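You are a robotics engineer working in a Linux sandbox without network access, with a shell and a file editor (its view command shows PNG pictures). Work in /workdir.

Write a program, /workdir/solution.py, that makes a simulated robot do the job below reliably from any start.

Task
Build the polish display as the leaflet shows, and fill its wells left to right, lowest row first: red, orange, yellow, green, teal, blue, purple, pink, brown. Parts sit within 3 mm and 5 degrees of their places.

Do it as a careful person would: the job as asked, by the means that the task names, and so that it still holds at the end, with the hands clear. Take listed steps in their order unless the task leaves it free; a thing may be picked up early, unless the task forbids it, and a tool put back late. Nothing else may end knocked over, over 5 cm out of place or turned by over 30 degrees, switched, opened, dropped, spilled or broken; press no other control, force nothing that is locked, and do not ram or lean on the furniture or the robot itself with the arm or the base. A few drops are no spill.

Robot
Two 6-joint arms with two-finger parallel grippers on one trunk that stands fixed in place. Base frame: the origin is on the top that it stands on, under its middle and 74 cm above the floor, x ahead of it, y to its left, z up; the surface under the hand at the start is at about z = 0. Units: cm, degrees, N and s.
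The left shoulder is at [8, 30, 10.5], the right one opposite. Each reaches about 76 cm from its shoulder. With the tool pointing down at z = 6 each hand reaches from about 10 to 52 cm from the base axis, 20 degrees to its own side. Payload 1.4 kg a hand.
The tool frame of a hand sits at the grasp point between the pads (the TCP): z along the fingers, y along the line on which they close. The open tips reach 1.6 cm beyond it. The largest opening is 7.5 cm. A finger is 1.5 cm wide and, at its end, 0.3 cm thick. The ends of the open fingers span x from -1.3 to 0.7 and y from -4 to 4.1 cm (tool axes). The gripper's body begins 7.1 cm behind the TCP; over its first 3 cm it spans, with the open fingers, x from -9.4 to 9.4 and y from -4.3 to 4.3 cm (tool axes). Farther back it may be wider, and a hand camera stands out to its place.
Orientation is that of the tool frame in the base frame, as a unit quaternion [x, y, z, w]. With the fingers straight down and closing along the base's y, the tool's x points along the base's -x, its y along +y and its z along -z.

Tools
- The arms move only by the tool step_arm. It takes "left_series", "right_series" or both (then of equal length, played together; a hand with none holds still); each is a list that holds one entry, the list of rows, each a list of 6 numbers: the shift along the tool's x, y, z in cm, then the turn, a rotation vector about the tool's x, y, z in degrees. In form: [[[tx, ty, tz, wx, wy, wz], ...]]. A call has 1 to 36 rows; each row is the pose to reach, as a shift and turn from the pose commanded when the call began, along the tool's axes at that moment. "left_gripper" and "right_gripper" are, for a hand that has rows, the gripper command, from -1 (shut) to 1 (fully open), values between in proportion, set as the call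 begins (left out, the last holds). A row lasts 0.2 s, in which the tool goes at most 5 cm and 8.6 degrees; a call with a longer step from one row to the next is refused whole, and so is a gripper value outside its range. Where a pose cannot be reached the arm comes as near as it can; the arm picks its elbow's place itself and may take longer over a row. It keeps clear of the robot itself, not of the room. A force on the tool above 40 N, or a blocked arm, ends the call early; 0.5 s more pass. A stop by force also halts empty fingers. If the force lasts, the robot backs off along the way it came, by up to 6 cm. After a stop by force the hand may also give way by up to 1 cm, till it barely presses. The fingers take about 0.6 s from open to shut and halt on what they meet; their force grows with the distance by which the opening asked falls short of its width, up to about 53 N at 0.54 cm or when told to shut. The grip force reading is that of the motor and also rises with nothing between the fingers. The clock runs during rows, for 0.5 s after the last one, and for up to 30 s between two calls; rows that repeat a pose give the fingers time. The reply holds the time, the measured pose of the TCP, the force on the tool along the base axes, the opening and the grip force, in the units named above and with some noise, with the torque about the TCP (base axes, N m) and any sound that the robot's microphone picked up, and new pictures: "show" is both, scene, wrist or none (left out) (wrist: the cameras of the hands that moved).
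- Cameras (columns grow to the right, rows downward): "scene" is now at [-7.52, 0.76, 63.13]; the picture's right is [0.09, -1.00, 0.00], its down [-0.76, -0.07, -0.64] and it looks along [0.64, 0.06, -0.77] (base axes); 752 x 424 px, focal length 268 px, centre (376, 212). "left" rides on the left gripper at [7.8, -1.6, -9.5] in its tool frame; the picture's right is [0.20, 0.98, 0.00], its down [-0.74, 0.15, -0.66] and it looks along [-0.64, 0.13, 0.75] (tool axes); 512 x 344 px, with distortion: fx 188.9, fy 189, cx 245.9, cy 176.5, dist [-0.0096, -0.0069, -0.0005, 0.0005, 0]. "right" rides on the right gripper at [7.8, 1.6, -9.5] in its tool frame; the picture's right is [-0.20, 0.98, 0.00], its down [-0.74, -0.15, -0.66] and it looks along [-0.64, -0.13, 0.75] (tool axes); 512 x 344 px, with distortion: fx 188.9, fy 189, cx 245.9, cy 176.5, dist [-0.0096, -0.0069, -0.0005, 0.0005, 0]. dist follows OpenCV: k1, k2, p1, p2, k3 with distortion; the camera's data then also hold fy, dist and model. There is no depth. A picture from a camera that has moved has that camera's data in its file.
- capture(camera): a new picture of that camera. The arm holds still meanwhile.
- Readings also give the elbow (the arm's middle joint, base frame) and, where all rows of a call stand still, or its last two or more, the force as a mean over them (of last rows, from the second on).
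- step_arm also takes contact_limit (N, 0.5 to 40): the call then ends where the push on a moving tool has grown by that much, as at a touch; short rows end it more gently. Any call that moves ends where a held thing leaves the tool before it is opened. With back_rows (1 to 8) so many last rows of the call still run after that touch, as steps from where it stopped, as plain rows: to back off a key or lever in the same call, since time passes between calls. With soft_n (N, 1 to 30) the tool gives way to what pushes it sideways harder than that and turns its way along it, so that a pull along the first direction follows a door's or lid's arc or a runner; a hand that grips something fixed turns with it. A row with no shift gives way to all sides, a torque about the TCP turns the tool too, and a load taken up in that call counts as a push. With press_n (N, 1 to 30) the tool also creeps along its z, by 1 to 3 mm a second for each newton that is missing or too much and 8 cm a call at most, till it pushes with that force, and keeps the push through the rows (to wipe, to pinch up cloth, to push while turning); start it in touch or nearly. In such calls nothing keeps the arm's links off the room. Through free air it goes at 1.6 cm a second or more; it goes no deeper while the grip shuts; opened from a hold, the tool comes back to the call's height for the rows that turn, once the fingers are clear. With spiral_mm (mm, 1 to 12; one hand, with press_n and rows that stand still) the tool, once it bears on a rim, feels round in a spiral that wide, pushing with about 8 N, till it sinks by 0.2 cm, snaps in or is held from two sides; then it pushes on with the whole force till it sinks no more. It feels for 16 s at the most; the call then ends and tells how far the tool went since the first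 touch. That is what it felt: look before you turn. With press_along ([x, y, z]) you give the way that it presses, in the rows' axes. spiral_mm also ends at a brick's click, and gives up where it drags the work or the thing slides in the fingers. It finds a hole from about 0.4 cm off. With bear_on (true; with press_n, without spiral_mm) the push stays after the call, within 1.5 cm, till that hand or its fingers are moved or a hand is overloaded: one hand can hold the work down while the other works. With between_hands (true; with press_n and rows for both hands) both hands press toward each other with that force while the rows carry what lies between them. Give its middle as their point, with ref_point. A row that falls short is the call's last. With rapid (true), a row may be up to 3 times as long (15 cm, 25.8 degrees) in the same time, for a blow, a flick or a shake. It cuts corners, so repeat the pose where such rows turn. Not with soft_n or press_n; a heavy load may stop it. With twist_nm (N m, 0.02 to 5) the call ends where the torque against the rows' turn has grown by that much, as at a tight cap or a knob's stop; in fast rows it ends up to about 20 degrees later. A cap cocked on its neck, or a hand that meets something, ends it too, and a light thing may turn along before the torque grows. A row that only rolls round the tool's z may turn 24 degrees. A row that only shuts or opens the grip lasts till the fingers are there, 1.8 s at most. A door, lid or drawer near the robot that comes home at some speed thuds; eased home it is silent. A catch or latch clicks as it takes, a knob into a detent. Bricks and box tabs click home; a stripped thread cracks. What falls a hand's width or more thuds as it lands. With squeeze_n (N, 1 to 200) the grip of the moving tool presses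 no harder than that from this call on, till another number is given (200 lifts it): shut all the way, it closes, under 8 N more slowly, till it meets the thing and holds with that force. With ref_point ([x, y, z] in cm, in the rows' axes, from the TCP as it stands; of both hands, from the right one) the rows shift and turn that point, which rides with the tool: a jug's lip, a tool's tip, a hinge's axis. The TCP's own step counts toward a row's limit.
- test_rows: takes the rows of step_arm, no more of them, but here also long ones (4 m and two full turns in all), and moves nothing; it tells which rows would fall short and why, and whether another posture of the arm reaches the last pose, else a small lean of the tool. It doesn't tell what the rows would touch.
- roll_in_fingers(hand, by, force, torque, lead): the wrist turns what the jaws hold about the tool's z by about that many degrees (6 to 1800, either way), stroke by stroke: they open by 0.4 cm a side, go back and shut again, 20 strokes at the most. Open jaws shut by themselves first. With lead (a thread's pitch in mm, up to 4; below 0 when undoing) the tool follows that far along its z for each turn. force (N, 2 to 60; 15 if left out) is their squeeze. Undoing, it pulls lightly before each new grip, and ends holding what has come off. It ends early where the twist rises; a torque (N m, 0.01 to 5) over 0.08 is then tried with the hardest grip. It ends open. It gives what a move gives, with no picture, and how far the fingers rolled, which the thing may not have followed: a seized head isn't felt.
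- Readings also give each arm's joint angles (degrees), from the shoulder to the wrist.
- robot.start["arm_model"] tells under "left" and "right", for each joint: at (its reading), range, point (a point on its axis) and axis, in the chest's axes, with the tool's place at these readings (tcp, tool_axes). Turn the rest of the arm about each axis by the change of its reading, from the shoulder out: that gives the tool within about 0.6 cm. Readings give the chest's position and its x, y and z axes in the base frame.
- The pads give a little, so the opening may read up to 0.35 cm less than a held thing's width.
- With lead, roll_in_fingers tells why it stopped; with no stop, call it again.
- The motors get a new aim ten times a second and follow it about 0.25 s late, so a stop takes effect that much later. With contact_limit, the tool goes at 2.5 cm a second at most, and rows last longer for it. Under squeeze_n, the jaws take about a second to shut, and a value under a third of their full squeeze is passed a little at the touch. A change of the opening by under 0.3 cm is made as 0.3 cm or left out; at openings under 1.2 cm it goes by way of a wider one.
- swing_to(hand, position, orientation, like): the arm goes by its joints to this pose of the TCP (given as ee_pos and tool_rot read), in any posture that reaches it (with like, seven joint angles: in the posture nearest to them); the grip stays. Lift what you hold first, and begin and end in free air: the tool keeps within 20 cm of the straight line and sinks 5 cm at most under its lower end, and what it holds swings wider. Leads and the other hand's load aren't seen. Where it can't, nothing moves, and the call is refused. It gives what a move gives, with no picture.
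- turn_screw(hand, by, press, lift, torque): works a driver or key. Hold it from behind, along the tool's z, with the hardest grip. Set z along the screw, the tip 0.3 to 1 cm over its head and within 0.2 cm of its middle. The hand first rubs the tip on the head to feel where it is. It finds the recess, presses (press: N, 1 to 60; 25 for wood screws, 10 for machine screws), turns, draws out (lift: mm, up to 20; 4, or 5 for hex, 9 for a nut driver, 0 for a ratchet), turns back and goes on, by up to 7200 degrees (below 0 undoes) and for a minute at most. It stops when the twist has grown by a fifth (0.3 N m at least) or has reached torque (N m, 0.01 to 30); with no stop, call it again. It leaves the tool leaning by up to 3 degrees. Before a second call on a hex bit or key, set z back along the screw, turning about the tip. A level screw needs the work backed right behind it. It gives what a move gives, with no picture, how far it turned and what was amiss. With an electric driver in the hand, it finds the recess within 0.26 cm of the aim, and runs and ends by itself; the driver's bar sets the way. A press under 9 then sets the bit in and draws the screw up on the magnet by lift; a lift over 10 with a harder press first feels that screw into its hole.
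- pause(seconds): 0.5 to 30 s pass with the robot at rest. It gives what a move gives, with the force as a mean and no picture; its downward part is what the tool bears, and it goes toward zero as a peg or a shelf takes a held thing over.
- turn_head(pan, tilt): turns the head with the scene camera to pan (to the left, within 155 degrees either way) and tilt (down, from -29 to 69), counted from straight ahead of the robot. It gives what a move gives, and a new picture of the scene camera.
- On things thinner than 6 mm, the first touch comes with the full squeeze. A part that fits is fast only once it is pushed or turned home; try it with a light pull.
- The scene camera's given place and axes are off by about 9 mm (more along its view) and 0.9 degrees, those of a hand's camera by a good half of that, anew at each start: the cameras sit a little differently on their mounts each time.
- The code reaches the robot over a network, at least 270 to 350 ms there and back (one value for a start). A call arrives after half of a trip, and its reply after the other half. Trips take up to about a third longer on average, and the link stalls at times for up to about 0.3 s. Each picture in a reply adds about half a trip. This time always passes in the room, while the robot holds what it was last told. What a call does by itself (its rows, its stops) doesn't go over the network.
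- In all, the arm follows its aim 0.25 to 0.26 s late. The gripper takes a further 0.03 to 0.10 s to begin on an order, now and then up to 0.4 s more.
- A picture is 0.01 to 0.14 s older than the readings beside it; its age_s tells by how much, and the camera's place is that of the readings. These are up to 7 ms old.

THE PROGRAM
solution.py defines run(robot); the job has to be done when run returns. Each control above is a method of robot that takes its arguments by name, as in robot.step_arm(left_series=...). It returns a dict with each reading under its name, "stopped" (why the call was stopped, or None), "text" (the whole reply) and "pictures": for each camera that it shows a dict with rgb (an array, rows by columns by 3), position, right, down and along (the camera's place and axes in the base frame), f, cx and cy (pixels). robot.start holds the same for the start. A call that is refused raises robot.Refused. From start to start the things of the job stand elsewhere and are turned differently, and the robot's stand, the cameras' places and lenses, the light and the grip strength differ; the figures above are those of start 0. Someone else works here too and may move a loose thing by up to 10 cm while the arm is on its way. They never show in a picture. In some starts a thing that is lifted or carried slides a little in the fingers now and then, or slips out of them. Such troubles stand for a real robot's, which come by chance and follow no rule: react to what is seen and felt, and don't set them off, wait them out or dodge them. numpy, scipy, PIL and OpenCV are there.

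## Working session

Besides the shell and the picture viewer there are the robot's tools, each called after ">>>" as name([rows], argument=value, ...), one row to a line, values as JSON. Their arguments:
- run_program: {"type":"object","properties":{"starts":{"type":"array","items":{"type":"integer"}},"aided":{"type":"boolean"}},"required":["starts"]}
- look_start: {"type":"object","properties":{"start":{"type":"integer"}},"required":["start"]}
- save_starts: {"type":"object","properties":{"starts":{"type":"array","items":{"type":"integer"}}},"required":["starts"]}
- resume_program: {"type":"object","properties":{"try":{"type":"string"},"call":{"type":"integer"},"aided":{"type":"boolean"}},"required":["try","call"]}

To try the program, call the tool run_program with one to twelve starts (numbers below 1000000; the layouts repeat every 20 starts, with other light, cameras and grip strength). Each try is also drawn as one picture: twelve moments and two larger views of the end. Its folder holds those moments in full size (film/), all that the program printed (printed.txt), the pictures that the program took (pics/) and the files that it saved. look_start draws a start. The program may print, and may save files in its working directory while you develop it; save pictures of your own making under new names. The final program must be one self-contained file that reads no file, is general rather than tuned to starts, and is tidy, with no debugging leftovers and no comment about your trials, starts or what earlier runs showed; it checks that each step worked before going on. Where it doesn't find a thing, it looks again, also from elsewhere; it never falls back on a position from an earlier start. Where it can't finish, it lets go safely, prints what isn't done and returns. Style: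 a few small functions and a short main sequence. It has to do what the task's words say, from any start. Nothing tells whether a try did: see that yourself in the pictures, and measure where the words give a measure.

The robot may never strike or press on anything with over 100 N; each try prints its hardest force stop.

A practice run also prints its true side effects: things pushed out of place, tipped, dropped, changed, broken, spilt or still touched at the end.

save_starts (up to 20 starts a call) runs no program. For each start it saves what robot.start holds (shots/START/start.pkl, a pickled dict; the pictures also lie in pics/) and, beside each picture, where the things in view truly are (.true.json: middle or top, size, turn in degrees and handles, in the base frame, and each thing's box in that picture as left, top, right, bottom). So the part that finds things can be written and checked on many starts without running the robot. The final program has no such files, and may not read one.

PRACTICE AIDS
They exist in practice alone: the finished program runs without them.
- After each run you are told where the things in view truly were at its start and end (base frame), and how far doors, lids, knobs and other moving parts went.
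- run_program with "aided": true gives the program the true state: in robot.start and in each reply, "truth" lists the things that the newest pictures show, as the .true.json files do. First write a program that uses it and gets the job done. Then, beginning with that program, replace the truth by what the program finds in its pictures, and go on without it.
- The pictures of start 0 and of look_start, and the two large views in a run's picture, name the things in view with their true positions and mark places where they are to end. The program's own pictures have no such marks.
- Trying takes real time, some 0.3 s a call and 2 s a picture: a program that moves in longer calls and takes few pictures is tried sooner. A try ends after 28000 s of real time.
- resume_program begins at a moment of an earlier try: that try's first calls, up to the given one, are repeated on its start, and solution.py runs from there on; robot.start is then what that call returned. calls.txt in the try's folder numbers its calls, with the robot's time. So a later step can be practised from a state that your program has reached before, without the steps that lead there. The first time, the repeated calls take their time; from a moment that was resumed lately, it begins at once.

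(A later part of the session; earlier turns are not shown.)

```bash
cd /workdir && cat dev/src/50_robot.py dev/src/60_plan.py
```

```text
# ---------------------------------------------------------------- the robot and what it sees

SEEN = .55  # the share of a thing's edges that must be found


class Trouble(Exception):
    """A step that didn't work."""


class Arm(Hand):
    def __init__(self, world, name, side):
        super().__init__(world.ground, side)
        self.world, self.name, self.held, self.grip = world, name, None, None
        self.mount = Frame(self, CAMERA_MOUNT[side], spread(.38, .4))
        self.camera = Frame(self.mount, np.eye(4), spread(0, 0))
        self.read(world.robot.start)
        self.command, self.free_moves, self.touching = self.reading, 1, False

    def read(self, reply):
        self.take(pose(Rotation.from_quat(reply[self.name + '_tool_rot']).as_matrix(), reply[self.name + '_ee_pos']))
        self.opening = reply[self.name + '_width']
        if self.held and self.opening < self.grip['width'] - .55:
            self.release().found = False

    def bodies(self, frames, opening):
        return hand_bodies(frames[6], opening, self.side) + [(body, frames[k]) for k, body in LINK_BODIES.items()]

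    def solids(self, joints=None, opening=None):
        return np.vstack([body.planes @ inv(T) for body, T in self.bodies(self.frames(joints), opening or self.opening)])

    def hold(self, thing, grip):
        """Notes that the pads have shut on a thing, which lines it up with them."""
        thing.attach(self)
        self.held, self.grip, flat = thing, grip, grip['flat']
        thing.loosen(spread((.05, .4, .05), (4, .7, 4) if flat else 2.5), self.pose())
        self.filter.tie(self, thing, grip['pose'], spread((9, .04, 9), (.6, 90, .6) if flat else 90))

    def release(self):
        thing, self.held = self.held, None
        if thing.parent is self:
            thing.attach(self.world.ground)
        return thing

    def play(self, readings, opening=None, touching=False, **options):
        """Takes the tool through poses as the motors read them; tells whether it got through."""
        rows = [(to_step(inv(self.command) @ T) / spread(1, 1)).tolist() for T in readings]
        if opening is not None:
            options[self.name + '_gripper'] = float(np.clip(2 * opening / FULL_OPENING - 1, -1, 1))
        held = self.held
        reply = self.world.take(self.world.robot.step_arm(**{self.name + '_series': [rows]}, **options))
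        self.command, self.touching = readings[-1], touching
        if reply['stopped'] or gap(self.command, self.reading)[0] > 1.5:
            self.command, self.free_moves = self.reading, 0
        elif not touching:
            # The tool comes to rest a little off its command, and differently each time.
            self.free_moves += 1
            self.command = self.command @ to_pose(to_step(inv(self.command) @ self.reading) * max(.2, 1 / self.free_moves))
        if held and not self.held:
            raise Trouble(f'the {held.name} slipped out of the fingers')
        return not reply['stopped'] and gap(readings[-1], self.reading)[0] < 1.5

    def follow(self, tools, **options):
        """Takes the tool through true poses."""
        joints = self.solve(np.array(tools))
        if np.isnan(joints).any():
            raise Trouble(f'out of reach for the {self.name} arm')
        return self.play(self.readings_at(joints), **options)

    def move(self, tool, **options):
        """Takes the tool straight to a true pose."""
        return self.follow(between(self.pose(), tool), **options)

    def set_opening(self, opening):
        self.play([self.command] * 2, opening, touching=True)


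class World:
    def __init__(self, robot):
        self.robot, self.filter, self.things = robot, Filter(), []
        self.ground, self.neck = Known(self.filter), Known(self.filter)
        self.furniture = [planes(corners(POLE))]
        self.head = Frame(self.neck, np.eye(4), spread((.5, .5, .8), .6))
        self.left, self.right = self.arms = Arm(self, 'left', 1), Arm(self, 'right', -1)
        self.take(robot.start)

    def add(self, name, kind, *tones):
        self.things.append(Thing(self.ground, name, kind, tones))
        return self.things[-1]

    def found(self):
        return [thing for thing in self.things if thing.found]

    def take(self, reply):
        """Takes in the readings and pictures of a reply."""
        self.pictures = {}
        for arm in self.arms:
            if arm.name + '_ee_pos' in reply:
                arm.read(reply)
            if arm.name in reply['pictures']:
                # An arm that touches something bends by more than its motors tell.
                arm.camera.reset(arm.mount, np.eye(4), spread(.2, .7) if arm.touching else spread(.02, .07))
                self.pictures[arm] = arm.lens = Picture(reply['pictures'][arm.name], arm.camera)
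        if 'scene' in reply['pictures']:
            data = reply['pictures']['scene']
            self.neck.place = pose(Rotation.from_matrix(np.c_[data['right'], data['down'], data['along']]).as_matrix(), data['position'])
            self.pictures[self.head] = Picture(data, self.head)
        return reply

    def other(self, arm):
        return self.right if arm is self.left else self.left

    def solids(self, without=(), floor=TRAY_TOP):
        """The table, the furniture and the things that no hand holds."""
        skip = (*without, *(arm.held for arm in self.arms))
        table = planes(corners(box(400, 400, (-30, floor))))
        return np.vstack([[table] + self.furniture] + [thing.solids() for thing in self.found() if thing not in skip])

    def fit(self, picture, frame, edges, tones, least=SEEN, jump=None):
        """Finds edges that ride on a frame in the picture and corrects the estimate; gives the share found.
        jump is the covariance of a sudden move that the frame may have made."""
        guess, derivative, covariance = self.filter.relation(frame, picture.camera)
        share, information, vector, step = EdgeFit(picture, edges, tones, guess, covariance).best()
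        if share < .75 and jump is not None:
            moved = EdgeFit(picture, edges, tones, guess, covariance + jump).best()
            if moved[0] > max(share + .15, least + .1):
                self.filter.covariance[frame.block, frame.block] += jump
                share, information, vector, step = moved
        if share > least:
            # However many edges there are, blur and shading leave a bias of some tenths of a pixel.
            middle = edges[:, :3].mean(0)
            bias = norm(apply(guess, middle)) * .2 / picture.focal[0]
            lever = adjoint(shift(*middle))
            floor = lever @ np.diag(spread(bias, bias / norm(edges[:, :3].std(0)) / DEG) ** 2) @ lever.T
            soften = inv(np.eye(6) + information @ floor)
            self.filter.correct(derivative, soften @ information, soften @ vector)
        return share

    def blockers(self, picture, thing):
        """All that may hide a thing in a picture."""
        solids = [grown(other.solids(), .1 if other.parent is self.ground else -.05) for other in self.found() if other is not thing]
        for arm in self.arms:
            own = picture.camera is arm.camera
            solids.append(grown(np.delete(arm.solids(), (7, 8), 0), .1) if own else grown(arm.solids(), .4))
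        return np.vstack(solids)

    def edges_in_view(self, picture, thing):
        T, camera = thing.pose(), picture.camera.pose()
        edges = seen_edges(thing.shape, apply(inv(T), camera[:3, 3]))
        edges = edges[picture.contains(apply(inv(camera) @ T, edges[:, :3]))]
        return edges[~hidden(camera[:3, 3], apply(T, edges[:, :3]), self.blockers(picture, thing))] if len(edges) else edges

    def observe(self, things, target=None):
        """Fits things to the newest pictures; tells whether the target, which may have moved, was seen."""
        seen = False
        for thing in things:
            jump = None
            if thing is target and thing.parent in self.arms:
                jump = thing.doubt(spread((1.2, .05, 1.2), (1, 9, 1)), thing.parent.pose())
            elif thing is target:
                jump = thing.doubt(spread((1.5, 1.5, .02), (0, 0, 8)), shift(*thing.middle()))
            for picture in self.pictures.values():
                edges = self.edges_in_view(picture, thing)
                if len(edges) >= 15:
                    seen |= self.fit(picture, thing, edges, thing.tones, jump=jump) > SEEN and thing is target
        return seen

    def look(self, arms, things, target=None):
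        """Takes pictures with the hands' cameras, once the arms have come to rest, and fits things to them."""
        self.take(self.robot.step_arm(**{arm.name + '_series': [[[0.] * 6] * 2] for arm in arms}, show='wrist'))
        return self.observe([thing for thing in things if thing.found], target)

    def calibrate(self, arm):
        """Finds how the hand's camera sits, from the open fingers in its newest picture."""
        return self.fit(self.pictures[arm], arm, finger_edges(arm.opening), ('black',), .8)


# ---------------------------------------------------------------- planning

REST = {side: np.array([15. * side, -25, -5, -35, 0, 0]) for side in (1, -1)}


def distances(points, solids):
    """How far points lie outside solids, at least; solids are (..., 6, 4) and points (..., n, 3)."""
    return (points @ np.swapaxes(solids[..., :3], -1, -2) + solids[..., None, :, 3]).max(-1)


def clearance(bodies, solids, enough=3.):
    """For bodies, each with an array of poses, the room left to the solids at each pose."""
    room = np.full(len(bodies[0][1]), float(enough))
    for body, poses in bodies:
        points, radii = body.balls[:, :3], body.balls[:, 3]
        middle = points.mean(0)
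        rough = distances(poses[:, :3] @ np.r_[middle, 1], solids) - (norm(points - middle, axis=1) + radii).max()
        solid, at = np.nonzero(rough < np.minimum(room, enough))
        for i in range(0, len(at), 500):
            near = (solids[solid[i:i + 500]] @ poses[at[i:i + 500]]).astype(np.float32)
            fine = (near @ np.c_[points, np.ones(len(points))].T.astype(np.float32)).max(1) - radii
            np.minimum.at(room, at[i:i + 500], fine.min(1))
    return room


def room_at(arm, joints, solids, opening, load=None, enough=3.):
    """The room that an arm has at a series of joint angles, to solids and to itself; load is a shape and its pose in the hand."""
    frames = arm.frames(joints)
    bodies = arm.bodies(frames, opening) + ([(load[0], frames[6] @ load[1])] if load else [])
    room = clearance(bodies[:4] + bodies[5:], solids, enough)
    for k in (0, 1):
        ends = [(body, inv(frames[k]) @ T) for body, T in bodies[:4] + bodies[7:]]
        room = np.minimum(room, 3 * (clearance(ends, LINK_BODIES[k].planes, 1 + enough / 3) - 1))
    return room


def surroundings(arm, floor=TRAY_TOP):
    """All that an arm must keep clear of as things stand."""
    other = arm.world.other(arm)
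    return np.vstack([arm.world.solids(floor=floor), other.solids()] + ([other.held.solids()] if other.held else []))


def obstacles(arm, without=(), floor=TRAY_TOP):
    """All that an arm must keep clear of once the other has made way."""
    return np.vstack([arm.world.solids(without, floor), arm.world.other(arm).solids(REST[-arm.side], FULL_OPENING)])


def load_of(arm):
    return arm.held and (arm.held.shape, arm.held.local)


def sweep(arm, start, goal, cm):
    """Joint angles from start to goal, in steps in which no part of the hand goes much farther than cm."""
    tools = arm.frames(np.linspace(start, goal, 7))[6]
    tips = apply(tools, [(0, 0, 8), (9, 0, -10), (-9, 0, -10), (0, 10, 0)])
    return np.linspace(start, goal, int(6 * norm(np.diff(tips, axis=0), axis=-1).max() / cm) + 2)


def find_route(arm, goal, opening, margin):
    """Joint angles between which the arm can go straight, from where it is to the goal; None if none are found."""
    start, solids, load = arm.true_joints(), surroundings(arm), load_of(arm)
    ends = np.array([start, goal])
    end_room, end_places = room_at(arm, ends, solids, opening, load), arm.frames(ends)[6][:, :3, 3]

    def is_free(a, b):
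        joints = sweep(arm, a, b, 1.6)
        away = norm(arm.frames(joints)[6][:, None, :3, 3] - end_places, axis=-1)
        need = np.minimum(margin, (end_room - .25 + .12 * away).min(1))
        return all((room_at(arm, joints[k::3], solids, opening, load, margin) >= need[k::3]).all() for k in range(min(3, len(joints))))

    def shorten(route):
        last = next(k for k in range(len(route) - 1, 0, -1) if k == 1 or is_free(route[0], route[k]))
        return [route[0]] + (shorten(route[last:]) if last < len(route) - 1 else [route[-1]])

    if end_room[1] < -.2:
        return None
    if is_free(start, goal):
        return [start, goal]
    trees = [[start]], [[goal]]
    for attempt in range(400):
        own, other = trees[attempt % 2], trees[1 - attempt % 2]
        branch = own[RANDOM.integers(len(own))]
        tool = arm.frames(branch[-1])[6]
        if attempt % 6 < 4:
            via = arm.solve(shift(*RANDOM.normal((-2, 0, 6), 4)) @ tool @ to_pose(RANDOM.normal(size=6) * spread(0, 12) - (0, 0, 2, 0, 0, 0)))
        else:
            via = branch[-1] + RANDOM.uniform(0, .6) * (other[0][0] - branch[-1]) + RANDOM.normal((0, -8, -12, 0, 0, 0), 12)
        if arm.joint_room(via) > 2 and is_free(branch[-1], via):
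            own.append(branch + [via])
            for partner in sorted(other, key=lambda b: norm(b[-1] - via))[:2]:
                if is_free(via, partner[-1]):
                    return shorten((own[-1] + partner[::-1])[::-1 if attempt % 2 else 1])
    return None


def make_way(arm, solids):
    """Sends an idle arm to its rest if it is near solids."""
    if not arm.held and room_at(arm, arm.true_joints()[None], solids, arm.opening, enough=4)[0] < 3.9:
        travel(arm, REST[arm.side])


def travel(arm, goal, opening=None):
    """Takes the arm through free air to true joint angles."""
    if np.isnan(goal).any():
        raise Trouble(f'out of reach for the {arm.name} arm')
    widest = max(arm.opening, opening or 0)
    route = find_route(arm, goal, widest, 2.5) or find_route(arm, goal, widest, 1.2)
    if not route:
        raise Trouble(f'no free way for the {arm.name} arm')
    for a, b in zip(route, route[1:]):
        steps = len(sweep(arm, a, b, 3.)) + int(np.abs(b - a).max() / 12)
        while True:
            share = np.linspace(0, 1, steps + 1)
            readings = arm.readings_at(a + (b - a) * ((share + share * share * (3 - 2 * share)) / 2)[:, None])
            readings[0] = arm.command
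            if (np.max([gap(*pair) for pair in zip(readings[1:], readings[2:])] + [(0, 0)], axis=0) < (4.5, 8)).all():
                break
            steps += 2
        for first in range(1, len(readings), 36):
            if not arm.play(readings[first:first + 36], opening):
                raise Trouble(f'the {arm.name} arm was stopped on its way')


def view_doubt(arm, joints, targets, solids, point):
    """How unsure one picture from these joint angles would leave things near a point; targets are shapes with their poses."""
    camera, lens = arm.frames(joints)[6] @ CAMERA_MOUNT[arm.side], arm.lens
    solids = np.vstack([solids, grown(np.delete(arm.solids(joints), (7, 8), 0), .6)])
    doubt = 0
    for shape, T in targets:
        edges = seen_edges(shape, apply(inv(T), camera[:3, 3]))[::2]
        edges = edges[lens.contains(apply(inv(camera) @ T, edges[:, :3]), 20)]
        others = [other.planes @ inv(U) for other, U in targets if U is not T]
        edges = edges[~hidden(camera[:3, 3], apply(T, edges[:, :3]), np.vstack([solids] + [grown(o, -.05) for o in others]))]
        _, normals, derivative = EdgeFit(lens, edges, (), inv(camera) @ T, None).lay(np.zeros(6))
        rows = np.einsum('ni,nij->nj', normals, derivative) @ adjoint(shift(*apply(inv(T), point)))
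        doubt += np.diag(inv(rows.T @ rows + np.diag(spread(.5, 3) ** -2.))) @ (1, 1, 1, 20, 20, 20)
    return doubt


def viewpoints(arm, point, near, far, n=4000):
    """Random joint angles at which the hand's camera has a point in the part of its picture that the hand leaves free."""
    way = unit(RANDOM.normal(size=(n, 3)))
    way[:, 2] = -np.abs(way[:, 2])
    right = unit(np.cross(Z, way) + RANDOM.normal(size=(n, 3)) * .4)
    down = unit(np.cross(way, right))
    cameras = shift(*(point - way * RANDOM.uniform(near, far, (n, 1))).T)
    cameras[:, :3, :3] = np.stack([np.cross(down, way), down, way], -1)
    cameras = cameras @ turn(Y, RANDOM.uniform(-25, 25, n)) @ turn(X, RANDOM.uniform(-32, -15, n))
    joints = arm.solve(cameras @ inv(CAMERA_MOUNT[arm.side]))
    return joints[arm.joint_room(joints) > 4]


def find_view(arm, targets, point, solids):
    """The joint angles from which the hand's camera best sees shapes at their poses, near a point; None if there are none."""
    joints = np.vstack([arm.true_joints(), viewpoints(arm, point, 15, 45)])
    blocking = np.vstack([solids] + [shape.planes @ inv(T) for shape, T in targets])
    joints = joints[room_at(arm, joints, blocking, arm.opening, enough=3.) > 2.9][:60]
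    return min(joints, default=None, key=lambda q: view_doubt(arm, q, targets, solids, point) * (1 + norm(q - arm.true_joints()) / 300))
```

```bash
cd /workdir && cat dev/src/65_grips.py dev/src/70_skills.py dev/src/90_main.py
```

```text
# ---------------------------------------------------------------- choosing grips

APPROACH = shift(z=-np.array([0, 2, 4.5, 9]))  # the way between a grip and its stand-off
FINGER_GAP, RELEASE_GAP, LIFT = .7, .35, 4.


def strain(arm, tools, openings, solids, least=.15):
    """The cost of candidates, each a series of tool poses; infinite where one is out of reach or has too little room."""
    joints = arm.solve(tools)
    openings, slack = np.broadcast_to(openings, joints.shape[:2]), arm.joint_room(joints).min(1)
    room = np.where(slack > 3, 1.5, -9.)
    for k in range(tools.shape[1]):
        ok = room > least
        if ok.any():
            room[ok] = np.minimum(room[ok], room_at(arm, joints[ok, k], solids, openings[ok, k], enough=1.5))
    twist = ((joints[:, 0, 4:] / 80) ** 2).sum(1)
    return np.where(room > least, .6 / np.maximum(room - least + .3, .3) + 8 / np.maximum(slack, 3) + twist, np.inf)


def picking_costs(arm, thing, grips):
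    tools = thing.pose() @ grips['pose'][:, None]
    solids = obstacles(arm, floor=min(TRAY_TOP, thing.lowest()) + .1)
    cost = strain(arm, tools @ APPROACH, grips['width'][:, None] + 2 * FINGER_GAP, solids)
    ok = cost < np.inf
    cost[ok] += strain(arm, shift(z=LIFT) @ tools[ok], grips['width'][ok, None], obstacles(arm, [thing])) / 4
    return cost + grips['carrying']


def inserting_costs(arm, thing, grips, seat, allowance=0.):
    """The cost of putting a thing on its seat, for each grip and each of its ways in."""
    world, ways = arm.world, thing.kind.ways
    places = world.foot.pose() @ seat @ np.concatenate([ways[:, [-1] * 4 + [4, 0]], shift(z=1.5) @ ways[:, :1]], 1)
    tools = places @ grips['pose'][:, None, None] @ shift(z=-np.array([0, 2, 4.5, 7, 0, 0, 0]))
    widths = np.repeat(grips['width'], len(ways))[:, None] + np.r_[[2 * RELEASE_GAP] * 4, 0, 0, 0]
    cost = strain(arm, tools.reshape(-1, 7, 4, 4), widths, obstacles(arm, [thing]), thing.kind.room - allowance)
    own = clearance(hand_bodies(grips['pose'], grips['width'] + 2 * RELEASE_GAP, arm.side), thing.shape.planes)
    return cost.reshape(len(grips), -1) + np.where(own > .15 - allowance, grips['inserting'], np.inf)[:, None]


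def find_handover(giver, held, thing, costs):
    """Where the giver, with the grip held, can pass a thing to the other hand in one of the cheapest of its grips.
    Gives the giver's joint angles and the other hand's grip."""
    world, taker = giver.world, giver.world.other(giver)
    order = np.argsort(costs)[:min(300, np.isfinite(costs).sum())]
    grips, costs, room = thing.kind.grips[order], costs[order], 1.5
    for back, retreat in ((0, 0), (2, 0), (4.5, 0), (9, 0), (0, 2), (0, 4.5)) if len(order) else ():
        bodies = hand_bodies(held['pose'] @ shift(z=-retreat), held['width'] + (2 * FINGER_GAP if back == 0 else 0), giver.side)
        solids = np.vstack([body.planes @ inv(T) for body, T in bodies] + [thing.shape.planes] * (retreat == 0))
        bodies = hand_bodies(grips['pose'] @ shift(z=-back), grips['width'] + (2 * FINGER_GAP if retreat == 0 else 0), taker.side)
        room = np.minimum(room, clearance(bodies, solids, 1.5))
    if not np.any(room > .35) or not len(order):
        return None
    grips, costs = grips[room > .35][:60], (costs + .6 / np.maximum(room, .1))[room > .35][:60]
    tools = shift(*RANDOM.uniform((16, -14, 12), (40, 14, 34), (5000, 3)).T)
    tools[:, :3, :3] = Rotation.from_quat(RANDOM.normal(size=(5000, 4))).as_matrix()
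    tools = tools[giver.joint_room(giver.solve(tools)) > 8][:500]
    places = tools @ inv(held['pose'])
    slack = np.minimum(taker.joint_room(taker.solve(places[:, None] @ grips['pose'])), giver.joint_room(giver.solve(tools))[:, None])
    total = np.where(slack > 8, costs + 10 / np.maximum(slack, 8) + .04 * tools[:, 2:3, 3], np.inf)
    total[clearance([(thing.shape, places)], world.solids([thing])) < 2.9] = np.inf
    best = np.argsort(total, axis=None)[:min(400, np.isfinite(total).sum())]
    where, which = np.unravel_index(best, total.shape)
    takes, widths = places[where, None] @ grips['pose'][which, None] @ APPROACH, grips['width'][which, None] + 2 * FINGER_GAP
    free = strain(giver, tools[where, None] @ APPROACH[::3], held['width'] + 2 * FINGER_GAP, world.solids([thing]), 1.4)
    free += strain(taker, takes, widths, world.solids([thing]), 1.4)
    for k in np.flatnonzero(free < np.inf)[:40]:
        joints = giver.solve(tools[where[k]])
        if strain(taker, takes[k:k + 1], widths[k], giver.solids(joints, held['width']), .3)[0] < np.inf:
            return joints, grips[which[k]]
    return None


def plan_handover(giver, held, thing, inserting, twice=True):
    """A handover after which the thing can be put in, or else can be handed back so that it can."""
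    taker = giver.world.other(giver)
    plan = find_handover(giver, held, thing, inserting[taker])
    for _ in range(6 if twice and not plan else 0):
        via = find_handover(giver, held, thing, thing.kind.grips['carrying'] + RANDOM.uniform(0, 4, len(thing.kind.grips)))
        if via and find_handover(taker, via[1], thing, inserting[giver]):
            return via
    return plan


def inserting_table(world, thing, seat):
    return {arm: inserting_costs(arm, thing, thing.kind.grips, seat).min(1) for arm in world.arms}


def plan_pick(world, thing, seat):
    """The arm and the grip with which to pick a thing up; where it can, the same that put it in."""
    grips, inserting = thing.kind.grips, inserting_table(world, thing, seat)
    picking = np.array([picking_costs(arm, thing, grips) for arm in world.arms])
    picking += RANDOM.uniform(0, .05 + .5 * thing.misses, picking.shape)
    total = picking + [inserting[arm] for arm in world.arms]
    if total.min() < np.inf:
        side, index = np.unravel_index(total.argmin(), total.shape)
        return world.arms[side], grips[index]
    best = np.argsort(picking, axis=None)[:np.isfinite(picking).sum()]
    for twice, candidates in ((False, best[:150]), (True, best[:30:3])):
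        for side, index in zip(*np.unravel_index(candidates, picking.shape)):
            if plan_handover(world.arms[side], grips[index], thing, inserting, twice):
                return world.arms[side], grips[index]
    raise Trouble(f'no grip fits the {thing.name}')


# ---------------------------------------------------------------- handling the parts

def close_in(arm, thing, grip):
    """Brings the open fingers round a thing, checking on the way that it is still there, and shuts them."""
    world, opening = arm.world, grip['width'] + 2 * FINGER_GAP
    other = world.other(arm)
    watching = world.arms if other.held is thing else [arm]
    make_way(other, np.vstack([arm.solids(q) for q in arm.solve(thing.pose() @ grip['pose'] @ APPROACH[::3])]))
    travel(arm, arm.solve(thing.pose() @ grip['pose'] @ APPROACH[-1]), opening)
    stand_off = arm.pose()
    try:
        for step in (2, 0, 0, 0, None):
            if not world.look(watching, world.things if step == 2 else [thing], thing):
                thing.found = other.held is thing
                raise Trouble(f'the {thing.name} is not where it was')
            tool = thing.pose() @ grip['pose']
            if step is None or gap(arm.pose(), tool)[0] < .15:
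                break
            solids = surroundings(arm, min(TRAY_TOP, thing.lowest()))
            if strain(arm, (tool @ APPROACH[:3])[None], opening, solids, -.05)[0] == np.inf:
                raise Trouble(f'that grip no longer fits the {thing.name}')
            if gap(arm.pose(), tool @ APPROACH[step + 1])[0] > 1.5 and step < 2 and gap(arm.pose(), tool)[0] > 2 and abs(apply(inv(tool), arm.pose()[:3, 3])[1]) > .5:
                raise Trouble(f'the {thing.name} has moved')
            if not arm.move(tool @ APPROACH[step], contact_limit=12):
                raise Trouble(f'the fingers met something at the {thing.name}')
        arm.set_opening(0)
        if not -.45 < arm.opening - grip['width'] < .25:
            arm.set_opening(min(FULL_OPENING, max(arm.opening, grip['width']) + 2 * FINGER_GAP))
            raise Trouble(f'the fingers missed the {thing.name}')
    except Trouble:
        arm.move(stand_off)
        raise


def pick(arm, thing, grip):
    close_in(arm, thing, grip)
    if thing.kind is PANELS and thing.pose()[2, 2] > .9 and thing.lowest() > .55:
        arm.world.furniture.append(planes(apply(thing.pose(), corners(RACK))))
    arm.hold(thing, grip)
    if not arm.move(shift(z=LIFT) @ arm.pose()):
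        raise Trouble(f'the {thing.name} is stuck')


def hand_over(giver, joints, grip):
    thing, taker = giver.held, giver.world.other(giver)
    make_way(taker, np.vstack([giver.solids(joints), thing.shape.planes @ inv(giver.frames(joints)[6] @ thing.local)]))
    travel(giver, joints)
    close_in(taker, thing, grip)
    taker.hold(thing, grip)
    giver.release()
    giver.set_opening(giver.opening + 2 * FINGER_GAP)
    giver.move(giver.pose() @ APPROACH[-1])


def site(world, seat):
    """Where a seat is now: the display sways a little, so it goes by the parts that carry the seat."""
    seated = [thing for thing in world.things if thing.seat is not None]
    carriers = [thing for thing in seated if thing.kind is SHELVES and norm(thing.seat[[0, 2], 3] - seat[[0, 2], 3]) < 1]
    carriers = carriers or [thing for thing in seated if thing.kind is PANELS and seat[2, 3] > FOOT_TOP]
    offsets = [apply(thing.local @ inv(thing.seat), seat[:3, 3]) - seat[:3, 3] for thing in carriers]
    return world.foot.pose() @ shift(*np.mean(offsets or [(0, 0, 0)], axis=0)) @ seat


def misfit(world, thing, seat):
    """How far a thing's underside is off a seat, sideways and upward, and by how many degrees it is turned."""
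    errors = inv(site(world, seat)) @ thing.pose() @ turn(Z, np.arange(0, 360, thing.kind.span))
    error = errors[errors[:, 0, 0].argmax()]
    base = corners(thing.shape.bounds)[::2]
    moves = apply(error, base) - base
    return norm(moves[:, :2], axis=1).max(), moves[:, 2].max(), gap(error, np.eye(4))[1]


def watch(arm, thing, place, keep_clear):
    """Brings an idle arm's camera to where it sees a thing at a place, and the display."""
    world = arm.world
    marks = sorted([t for t in world.things if t.seat is not None and t is not thing], key=lambda t: norm(t.middle() - place[:3, 3]))
    marks = [t for t in marks if t.kind is not BOTTLES][:2] or [world.foot]
    targets = [(thing.shape, place)] + [(t.shape, t.pose()) for t in marks]
    view = find_view(arm, targets, place[:3, 3], np.vstack([world.solids(marks + [thing]), grown(keep_clear, .5)]))
    if view is not None:
        travel(arm, view)


def insert(arm, seat, way):
    """Works the held thing into its seat, lets go once it is in, and checks that it sits there."""
    world, thing = arm.world, arm.held
    display = [world.foot] + [t for t in world.things if t.seat is not None and t.kind is not BOTTLES]

    def tools(poses):
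        return site(world, seat) @ poses @ inv(thing.local)

    hover = arm.solve(tools(shift(z=1.5) @ way[0]))
    swept = np.vstack([arm.solids(hover), arm.solids(arm.solve(tools(way[-1])))])
    make_way(world.other(arm), np.vstack([swept, thing.shape.planes @ inv(site(world, seat) @ way[0])]))
    travel(arm, hover)
    watch(world.other(arm), thing, site(world, seat) @ way[0], swept)
    thing.loosen(spread((.5, .03, .5), (.5, 3, .5)), arm.pose())
    for step in range(5):
        if not (world.look(world.arms, display + [thing], thing) and arm.held):
            raise Trouble(f'the {thing.name} is not seen in the fingers')
        if step == 4 or step and gap(arm.pose(), tools(way[0]))[0] < .13:
            break
        arm.move(tools(way[0]))
    arm.follow(tools(shift(*RANDOM.normal(size=2) * min(.1, .05 * thing.misses)) @ way[1:]), touching=True, contact_limit=25)
    for part in display[1:]:
        part.loosen(spread((0, .1, 0), (.5, 0, 0)) if part.kind is PANELS else spread((0, .15, 0), 0))
    thing.loosen(spread(.4, 2.5))
    seen = world.look(world.arms, display + [thing], thing)
    sideways, upward, _ = misfit(world, thing, seat)
    if not seen or sideways > .35 or upward > .8:
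        arm.move(shift(z=3.5) @ arm.pose())
        raise Trouble(f'the {thing.name} did not go in')
    arm.release()
    arm.set_opening(arm.grip['width'] + 2 * RELEASE_GAP)
    arm.move(arm.pose() @ shift(z=-7))
    for part in display[1:]:
        part.reset(world.foot, part.seat, seated_doubt(part))
    thing.reset(world.foot, seat, spread(.2, 1.5))
    seen = world.look(world.arms, display + [thing], thing)
    sideways, upward, degrees = misfit(world, thing, seat)
    if not seen or max(sideways, upward) > .3 or degrees > 4:
        thing.attach(world.ground)
        thing.found = seen
        raise Trouble(f'the {thing.name} does not sit right')
    thing.seat = seat
    thing.reset(world.foot, seat, seated_doubt(thing))


def seated_doubt(thing):
    return spread((.03, .03, .02), (.3, .05, .15)) if thing.kind is PANELS else spread((.04, .04 + .005 * thing.seat[2, 3], .02), .3)


def advance(world, things, seat):
    """Takes the next step toward getting one of these things on the seat."""
    arm = next((arm for arm in world.arms if arm.held), None)
    thing = arm.held if arm else min(things, key=lambda t: t.middle()[1] + 10 * t.misses)
    try:
        if not arm:
            pick(*(lambda arm, grip: (arm, thing, grip))(*plan_pick(world, thing, seat)))
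            return
        held = np.array([arm.grip], GRIP)
        held['pose'] = inv(thing.local)
        costs = inserting_costs(arm, thing, held, seat, .2)[0]
        if costs.min() < np.inf:
            insert(arm, seat, thing.kind.ways[(costs + RANDOM.uniform(0, thing.misses, len(costs))).argmin()])
            return
        plan = plan_handover(arm, held[0], thing, inserting_table(world, thing, seat))
        if not plan:
            raise Trouble(f'no way to get the {thing.name} to its seat')
        hand_over(arm, *plan)
    except Trouble as trouble:
        thing.misses += 1
        print(f'Trying again: {trouble}.')


# ---------------------------------------------------------------- the job

COLOURS = 'red', 'orange', 'yellow', 'green', 'teal', 'blue', 'purple', 'pink', 'brown'


def list_steps(world):
    """The leaflet's steps in their order, each as the parts that can go on a seat, and that seat on the foot."""
    world.foot = world.add('foot', FEET, 'white')
    panels = [world.add('side panel', PANELS, 'black') for _ in range(2)]
    shelves = [world.add('shelf', SHELVES, 'white') for _ in range(3)]
    rail, *rows, top = (shift(x, 0, SLOT_FLOOR + height) for _, _, height, x, _, _ in STEPS)
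    wells = [row @ shift(0, y, WELL_FLOOR) for row in rows for y in WELL_Y]
    return ([(panels, shift(0, y, SLOT_FLOOR)) for y in (SLOT_Y, -SLOT_Y)] + [(shelves, row) for row in rows]
            + [([world.add('rail', RAILS, 'gold')], rail)]
            + [([world.add(colour + ' bottle', BOTTLES, colour, 'gold')], well) for colour, well in zip(COLOURS, wells)]
            + [([world.add('header', HEADERS, 'pink')], top)])


def install(world, things, seat):
    for _ in range(20):
        if any(thing.seat is seat for thing in things):
            return
        search(world)
        advance(world, [thing for thing in things if thing.seat is None], seat)
    raise Trouble(f'the {things[0].name} is not in its place')


def run(robot):
    world = World(robot)
    steps = list_steps(world)
    survey(world)
    for things, seat in steps:
        install(world, things, seat)
```

```bash
cd /workdir; for f in dev/lib.py dev/fake.py dev/all.sh dev/why.py dev/t18.py dev/build.sh dev/x_common.py dev/sh.py; do echo "#### $f"; cat $f; done
```

```text
#### dev/lib.py
import glob,pickle,json,sys,os,time
for _f in sorted(glob.glob('/workdir/dev/src/*.py')): exec(compile(open(_f).read(),_f,'exec'))
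np.set_printoptions(precision=2,suppress=True,linewidth=170)
def start(s): return pickle.load(open(f'/workdir/shots/{s}/start.pkl','rb'))
def truth(s):
    T={}
    for c in ['scene','left','right']:
        for t in json.load(open(f'/workdir/shots/{s}/pics/000_{c}.true.json'))['things']: T[(t['name'],tuple(t['centre']))]=t
    return list(T.values())
def canvas(rgb,k=3,gamma=.7): return cv2.resize((255*(np.clip(rgb[...,::-1],0,255)/255.)**gamma).astype(np.uint8),None,fx=k,fy=k,interpolation=cv2.INTER_CUBIC)
def dots(im,px,k=3,col=(0,0,255),r=1):
    for p in px: cv2.circle(im,tuple(int(round(v*16)) for v in (p+.5)*k-.5),int(r*16),col,-1,cv2.LINE_AA,4)
def cam_pose(p): return pose(Rotation.from_matrix(np.c_[p['right'],p['down'],p['along']]).as_matrix(),p['position'])
def tool_pose(r,side): return pose(Rotation.from_quat(r[side+'_tool_rot']).as_matrix(),r[side+'_ee_pos'])
def grid(ims,cols,out='/workdir/pics/a.png'):
    h=max(i.shape[0] for i in ims); w=max(i.shape[1] for i in ims)
    ims=[cv2.copyMakeBorder(i,0,h-i.shape[0],0,w-i.shape[1],0) for i in ims]
    while len(ims)%cols: ims.append(ims[0]*0)
    cv2.imwrite(out,np.vstack([np.hstack(ims[i:i+cols]) for i in range(0,len(ims),cols)]))
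#### dev/fake.py
# offline kinematic stand-in: python3 dev/fake.py layouts...
exec(open('/workdir/dev/lib.py').read())
import traceback
def tpose(t,shape):
    if shape is BOTTLE and t['tilt']>45:
        return shift(*t['centre'])@turn(Z,t['yaw']+LY)@turn(Y,90)@shift(z=-3.2)
    return shift(*t['centre'])@turn(Z,t['yaw']+90)@shift(z=-t['size'][2]/2)
LY=0
class Fake:
    def __init__(s,n):
        s.start=start(n); s.T={a:tool_pose(s.start,a) for a in ('left','right')}; s.w={'left':7.5,'right':7.5}; s.calls=0; s.rows=0; s.gw=0; s.pics=0
    def step_arm(s,**k):
        s.calls+=1
        for a in s.T:
            if a+'_series' in k:
                rows=np.array(k[a+'_series'][0]); assert 0<len(rows)<=36,len(rows); s.rows+=len(rows); s.pics+='show' in k
                P=[np.eye(4)]+[to_pose(r*spread(1,1)) for r in rows]
                for A,B in zip(P,P[1:]): g=gap(A,B); assert g[0]<=5 and g[1]<=8.6,g
                s.T[a]=s.T[a]@P[-1]
            if a+'_gripper' in k: s.w[a]=3.75*(k[a+'_gripper']+1) or s.gw
        r={'pictures':{},'stopped':None}
        for a in s.T: r.update({a+'_ee_pos':s.T[a][:3,3],a+'_tool_rot':Rotation.from_matrix(s.T[a][:3,:3]).as_quat(),a+'_width':s.w[a]})
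        return r
def survey(w):
    T=truth(w.n); used=[]
    key={'foot':'foot','side panel':'panel','shelf':'shelf','rail':'rail','header':'header'}
    for th in w.things:
        c=[t for t in T if key.get(th.name,th.name.split()[0]+' gel') in t['name'] and t not in used]
        if c: used.append(c[0]); P=tpose(c[0],th.shape)
        elif th.name=='header':
            p=min((t for t in w.things if t.kind is PANELS),key=lambda t:t.local[1,3]); P=p.local@shift(0,-5,-.1)@turn(Z,90)
        elif th.name=='side panel': P=w.things[1].local@shift(y=5.4)
        elif th.name=='rail':
            p=min((t for t in w.things if t.kind is PANELS),key=lambda t:t.local[1,3]); P=p.local@shift(0,-9.6,-.1)@turn(Z,90)
        else: print('missing',th.name); P=shift(20,-8-3*len(used)%9,0)
        th.reset(w.ground,P,spread(.01,.1)); th.found=True
    F=w.foot.pose(); w.furniture.append(planes(apply(F@shift(17,0,0)@turn(Y,37),corners(box((0,1),44,(0,30))))))
    for a in w.arms:
        a.move(shift(0,-2*a.side,6)@a.pose()@turn(Y,-20)); travel(a,REST[a.side])
def search(w): pass
World.observe=lambda s,things,target=None: True
_ci=close_in
def close_in(arm,thing,grip):
    arm.world.robot.gw=grip['width']; _ci(arm,thing,grip); G=grip['pose']
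    LOG.append('%s%s%.1f/%d@%.0f'%(arm.name[0].upper(),'' if grip['flat'] else 'c',grip['width'],round(np.degrees(np.arccos(-G[2,2]))),G[1,3]))
if __name__=='__main__':
  for n in map(int,sys.argv[1:]):
    t0=time.time(); rb=Fake(n); w=World(rb); w.n=n; steps=list_steps(w); out=[]
    try:
        survey(w)
        for things,seat in steps:
            LOG=[]; install(w,things,seat); out.append(things[0].name[:3]+':'+'>'.join(LOG))
    except Trouble as e: out.append('FAIL '+str(e))
    print(n,'%ds'%(time.time()-t0),rb.calls,'calls',rb.pics,'pics',' '.join(out),flush=True)
#### dev/all.sh
#!/bin/bash
export OMP_NUM_THREADS=1 OPENBLAS_NUM_THREADS=1; cd /workdir
(timeout 560 python3 dev/fake.py 0 2 4 6 8 10 12 14 16 18 > /tmp/f0.txt 2>&1 &  timeout 560 python3 dev/fake.py 1 3 5 7 9 11 13 15 17 19 > /tmp/f1.txt 2>&1; wait)
cat /tmp/f0.txt /tmp/f1.txt | uniq -c | sed 's/@-\?0//g; s/^ *1 //; s/Trying again: //' | cut -c1-330
#### dev/why.py
import sys
ARGS=sys.argv[1:]; __name__='x'
exec(open('/workdir/dev/fake.py').read())
BN=['f+','f-','palm','cam','base','upper','fore','j5','wrist','load']
def explain(arm,q,opening,load=None,without=(),floor=.8):
    w=arm.world; fr=arm.frames(q[None]); B=arm.bodies(fr,opening)+([(load[0],fr[6]@load[1])] if load else []); o=w.other(arm)
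    S={'table':w.solids(floor=floor)[:1],'furn':np.array(w.furniture),'other':o.solids(),'self0':LINK_BODIES[0].planes@inv(fr[0][0]),'self1':LINK_BODIES[1].planes@inv(fr[1][0])}
    S.update({t.name+str(i):t.solids() for i,t in enumerate(w.found()) if t is not arm.held and t not in without}); out=[]
    for bn,b in zip(BN,B):
        for sn,s in S.items():
            if bn=='base' or sn.startswith('self') and bn in('upper','fore'): continue
            out.append((round(float(clearance([b],s)[0]),2),bn,sn))
    return q.round(0),sorted(out)[:3]
_fr=find_route
def find_route(arm,goal,opening,margin):
    r=_fr(arm,goal,opening,margin)
    if r is None and margin<2: print(' from',explain(arm,arm.true_joints(),opening,load_of(arm)),'\n to',explain(arm,goal,opening,load_of(arm)),'\n other',arm.world.other(arm).true_joints().round(0))
    return r
def go(n,upto=99,tries=2):
    global LOG
    rb=Fake(n); w=World(rb); w.n=n; steps=list_steps(w); survey(w)
    for k,(things,seat) in enumerate(steps):
        LOG=[]
        while not any(t.seat is seat for t in things):
            if k==upto or sum(t.misses for t in things)>=tries: print('stuck at',k,things[0].name,LOG); return w,things,seat
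            advance(w,[t for t in things if t.seat is None],seat)
    return w,None,None
if ARGS:
  for n in ARGS: print('==',n); go(int(n),tries=1)
#### dev/t18.py
import sys; N=list(map(int,sys.argv[1:])); sys.argv=sys.argv[:1]
exec(open('/workdir/dev/why.py').read())
from collections import Counter
for n in N:
    print('==',n); w,things,seat=go(n,tries=1)
    if not things: continue
    th=min([t for t in things if t.seat is None],key=lambda t:-t.misses); print(th.name,to_step(th.pose())/spread(1,1),th.pose()[:3,2],'foot',w.foot.pose()[:2,3]); g=th.kind.grips; ins=inserting_table(w,th,seat)
    for a in w.arms:
        pc=picking_costs(a,th,g); pit=np.degrees(np.arccos(-g['pose'][:,2,2])).round()
        print(a.name,'pick',Counter(zip(g['width'][pc<np.inf].tolist(),pit[pc<np.inf].tolist())),'ins',Counter(zip(g['width'][ins[a]<np.inf].tolist(),pit[ins[a]<np.inf].tolist())))
        if not np.isfinite(pc).any():
            q=a.solve(th.pose()@g['pose']); ok=np.flatnonzero((a.joint_room(q)>3)&((th.pose()@g['pose'])[:,2,2]<-.3)); print('  ik',len(ok))
            for i in ok[::max(1,len(ok)//5)]: print('  ',g['width'][i],explain(a,q[i],g['width'][i]+1.4,floor=th.lowest()+.1),a.joint_room(a.solve(th.pose()@g['pose'][i]@APPROACH)))
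#### dev/build.sh
#!/bin/bash
# build.sh [extra files] -> solution.py
cd /workdir; cat dev/src/*.py "$@" > solution.py; python3 -c "import ast;ast.parse(open('solution.py').read())"
#### dev/x_common.py
# ---- dev only
import pickle, time
np.set_printoptions(precision=2,suppress=True,linewidth=170)
KIND={'marble display foot':('foot',FOOT,('white',)),'stepped side panel':('panel',PANEL,('black',)),'white display shelf':('shelf',SHELF,('white',)),'gold front rail':('rail',RAIL,('gold',))}
def true_pose(t,shape):
    if shape is BOTTLE and t['tilt']>45: return None
    return shift(*t['centre'])@turn(Z,t['yaw']+90)@shift(z=-t['size'][2]/2)
def truth_list(reply):
    T=reply['truth']
    return T
def things_from_truth(w,items):
    out={}
    for t in items:
        if t['name'] in KIND: name,shape,tones=KIND[t['name']]
        elif 'bottle' in t['name']: name=t['name'].split()[1]; shape=BOTTLE; tones=(name,'gold')
        elif 'header' in t['name']: name,shape,tones='header',HEADER,('pink',)
        else: continue
        T=true_pose(t,shape)
        if T is None: continue
        th=Thing(name,shape,tones,w.ground,T,spread((.1,.1,.03),(.1,.1,.6))); w.things.append(th); out.setdefault(name,[]).append(th)
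    return out
DBG=[0]
_fit=World.fit
def dbg_fit(self,picture,frame,edges,tones,least=.55):
    g0=inv(picture.camera.pose())@frame.pose()
    share=_fit(self,picture,frame,edges,tones,least)
    g1=inv(picture.camera.pose())@frame.pose()
    picture.__dict__.setdefault('marks',[]).append((getattr(frame,'name','?'),share,picture.project(apply(g0,edges[:,:3])),picture.project(apply(g1,edges[:,:3]))))
    return share
World.fit=dbg_fit
def dump(w,tag=''):
    for key,p in w.pictures.items():
        k=3; im=cv2.resize((255*(np.clip(p.rgb[...,::-1],0,255)/255.)**.7).astype(np.uint8),None,fx=k,fy=k,interpolation=cv2.INTER_CUBIC)
        for name,share,a,b in getattr(p,'marks',[]):
            for px,col in ((b,(0,0,255) if share>.55 else (255,0,255)),):
                for q in px: cv2.circle(im,tuple(int(round(v*16)) for v in (q+.5)*k-.5),14,col,-1,cv2.LINE_AA,4)
        if key is not w.head: im=cv2.rotate(im,cv2.ROTATE_180)
        nm='%03d_%s_%s'%(DBG[0],getattr(key,'name','scene'),tag)
        cv2.putText(im,nm+' '+' '.join('%s %.2f'%m[:2] for m in getattr(p,'marks',[])),(5,25),0,.8,(0,160,0),2)
        cv2.imwrite('d'+nm+'.jpg',im)
    DBG[0]+=1
def tool(p,yaw=0,pitch=0): return shift(*p)@turn(Z,yaw)@turn(Y,-pitch)@DOWN
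def jmove(arm,G,**kw): return travel(arm,arm.solve(G),**kw)
def line(arm,G,cm=1.5,**kw): return arm.follow(between(arm.pose(),G,cm,4),**kw)
def rel(w,a,b,want=np.eye(4)):
    T,_,C=w.filter.relation(a,b); return '%s +- %s'%(to_step(inv(want)@T)/spread(1,1),np.sqrt(np.diag(C))/spread(1,1))
def view(arm,target,cam,sp=1.5,zmin=6,ok=lambda G:True,rng=np.random.default_rng(0)):
    M=CAMERA_MOUNT[arm.side]; best=None; target=np.array(target,float)
    for i in range(1500):
        c=np.array(cam)+rng.normal(size=3)*sp; d=target-c; yaw=np.degrees(np.arctan2(d[1],d[0]))+rng.uniform(-35,35)
        G=turn(unit(np.r_[d[:2],0]),rng.uniform(-40,40))@tool((0,0,0),yaw,rng.uniform(-10,85)); G[:3,3]=c-G[:3,:3]@M[:3,3]
        v=apply(inv(G@M),target); cost=norm(v[:2]/v[2]-[0,-.5])+.03*norm(c-cam)
        if G[2,3]>zmin and (best is None or cost<best[0]) and ok(G) and arm.joint_room(arm.solve(G))>3: best=cost,G
    return best[1]
FITS=[]
def dbg_fit2(self,picture,frame,edges,tones,least=.55):
    share=dbg_fit(self,picture,frame,edges,tones,least)
    if share>least and hasattr(frame,'shape'):
        T,_,C=self.filter.relation(frame,picture.camera); FITS.append((picture.data,frame.name,tones,T,C,edges))
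    return share
World.fit=dbg_fit2
_pi=Picture.__init__
def _pinit(self,data,camera): _pi(self,data,camera); self.data=data
Picture.__init__=_pinit
def save_fits(): pickle.dump(FITS,open('fits.pkl','wb'))
def brief(r,arm): return 'stopped=%s F=%s w=%s %s'%(r['stopped'],arm.force,arm.opening,[l for l in r['text'].split('\n') if not l.startswith(('left_','right_','chest','head','clock','left joints','right joints'))])
def looker(w):
    def look(arms,things,tag=''):
        s=w.look(arms,things); dump(w,tag); print(DBG[0]-1,tag,' '.join('%s %.2f'%(t.name,v) for t,v in s.items()))
    return look

def keyed(seat,lead,keys):
    """keys: rows (n, dx,dy,dz,ax,ay[,yaw])"""
    K=np.array([list(k)+[0]*(7-len(k)) for k in keys],float); V=[K[0,1:]]
    for a,b in zip(K,K[1:]): V+=list(np.linspace(a[1:],b[1:],int(b[0])+1)[1:])
    return [seat@shift(*v[:3])@about(lead,turn(Z,v[5])@turn(X,v[3])@turn(Y,v[4])) for v in V]
LAST=[None]
_take=World.take
def _take2(self,reply):
    if reply.get('truth'): LAST[0]=reply['truth']
    return _take(self,reply)
World.take=_take2
def tru(thing,base=None):
    c=thing.middle(); t=min([t for t in LAST[0] if sorted(t['size'])==sorted((thing.shape.bounds[:,1]-thing.shape.bounds[:,0]).round(1))] or LAST[0],key=lambda t:norm(np.array(t['centre'])-c))
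    return 'T%s y%d t%d z%s d%s'%(t['centre'],t['yaw'],t['tilt'],t['foot_top_z'],(c-t['centre']).round(2))
def st(T): return str((to_step(T)/spread(1,1)).round(2))
def observer(w,arm,thing,T,others,point):
    """arm holds thing and will have it at T"""
    o=w.other(arm); q=arm.solve(T@inv(thing.local)); skip=[thing]+others
    v=find_view(o,[(thing.shape,T)]+[(t.shape,t.pose()) for t in others],point,np.vstack([w.solids(skip),arm.solids(q)]),grown(arm.solids(q),2))
    travel(o,v)
#### dev/sh.py
import sys,cv2,numpy as np,glob
# sh.py rundir cols scale prefix[:x0,y0,x1,y1] ...
run,cols,scale=glob.glob('/workdir/runs/'+sys.argv[1]+'*')[0],int(sys.argv[2]),float(sys.argv[3]); ims=[]
for a in sys.argv[4:]:
    pat,*crop=a.split(':')
    for f in sorted(glob.glob(run+'/'+pat+'*')):
        im=cv2.imread(f)
        if crop: x0,y0,x1,y1=map(int,crop[0].split(',')); im=im[y0:y1,x0:x1]
        ims.append(cv2.resize(im,None,fx=scale,fy=scale,interpolation=cv2.INTER_AREA if scale<1 else cv2.INTER_CUBIC))
h=max(i.shape[0] for i in ims); w=max(i.shape[1] for i in ims)
ims=[cv2.copyMakeBorder(i,0,h-i.shape[0],0,w-i.shape[1],0) for i in ims]
while len(ims)%cols: ims.append(ims[0]*0)
cv2.imwrite('/workdir/pics/a.png',np.vstack([np.hstack(ims[i:i+cols]) for i in range(0,len(ims),cols)]))
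```

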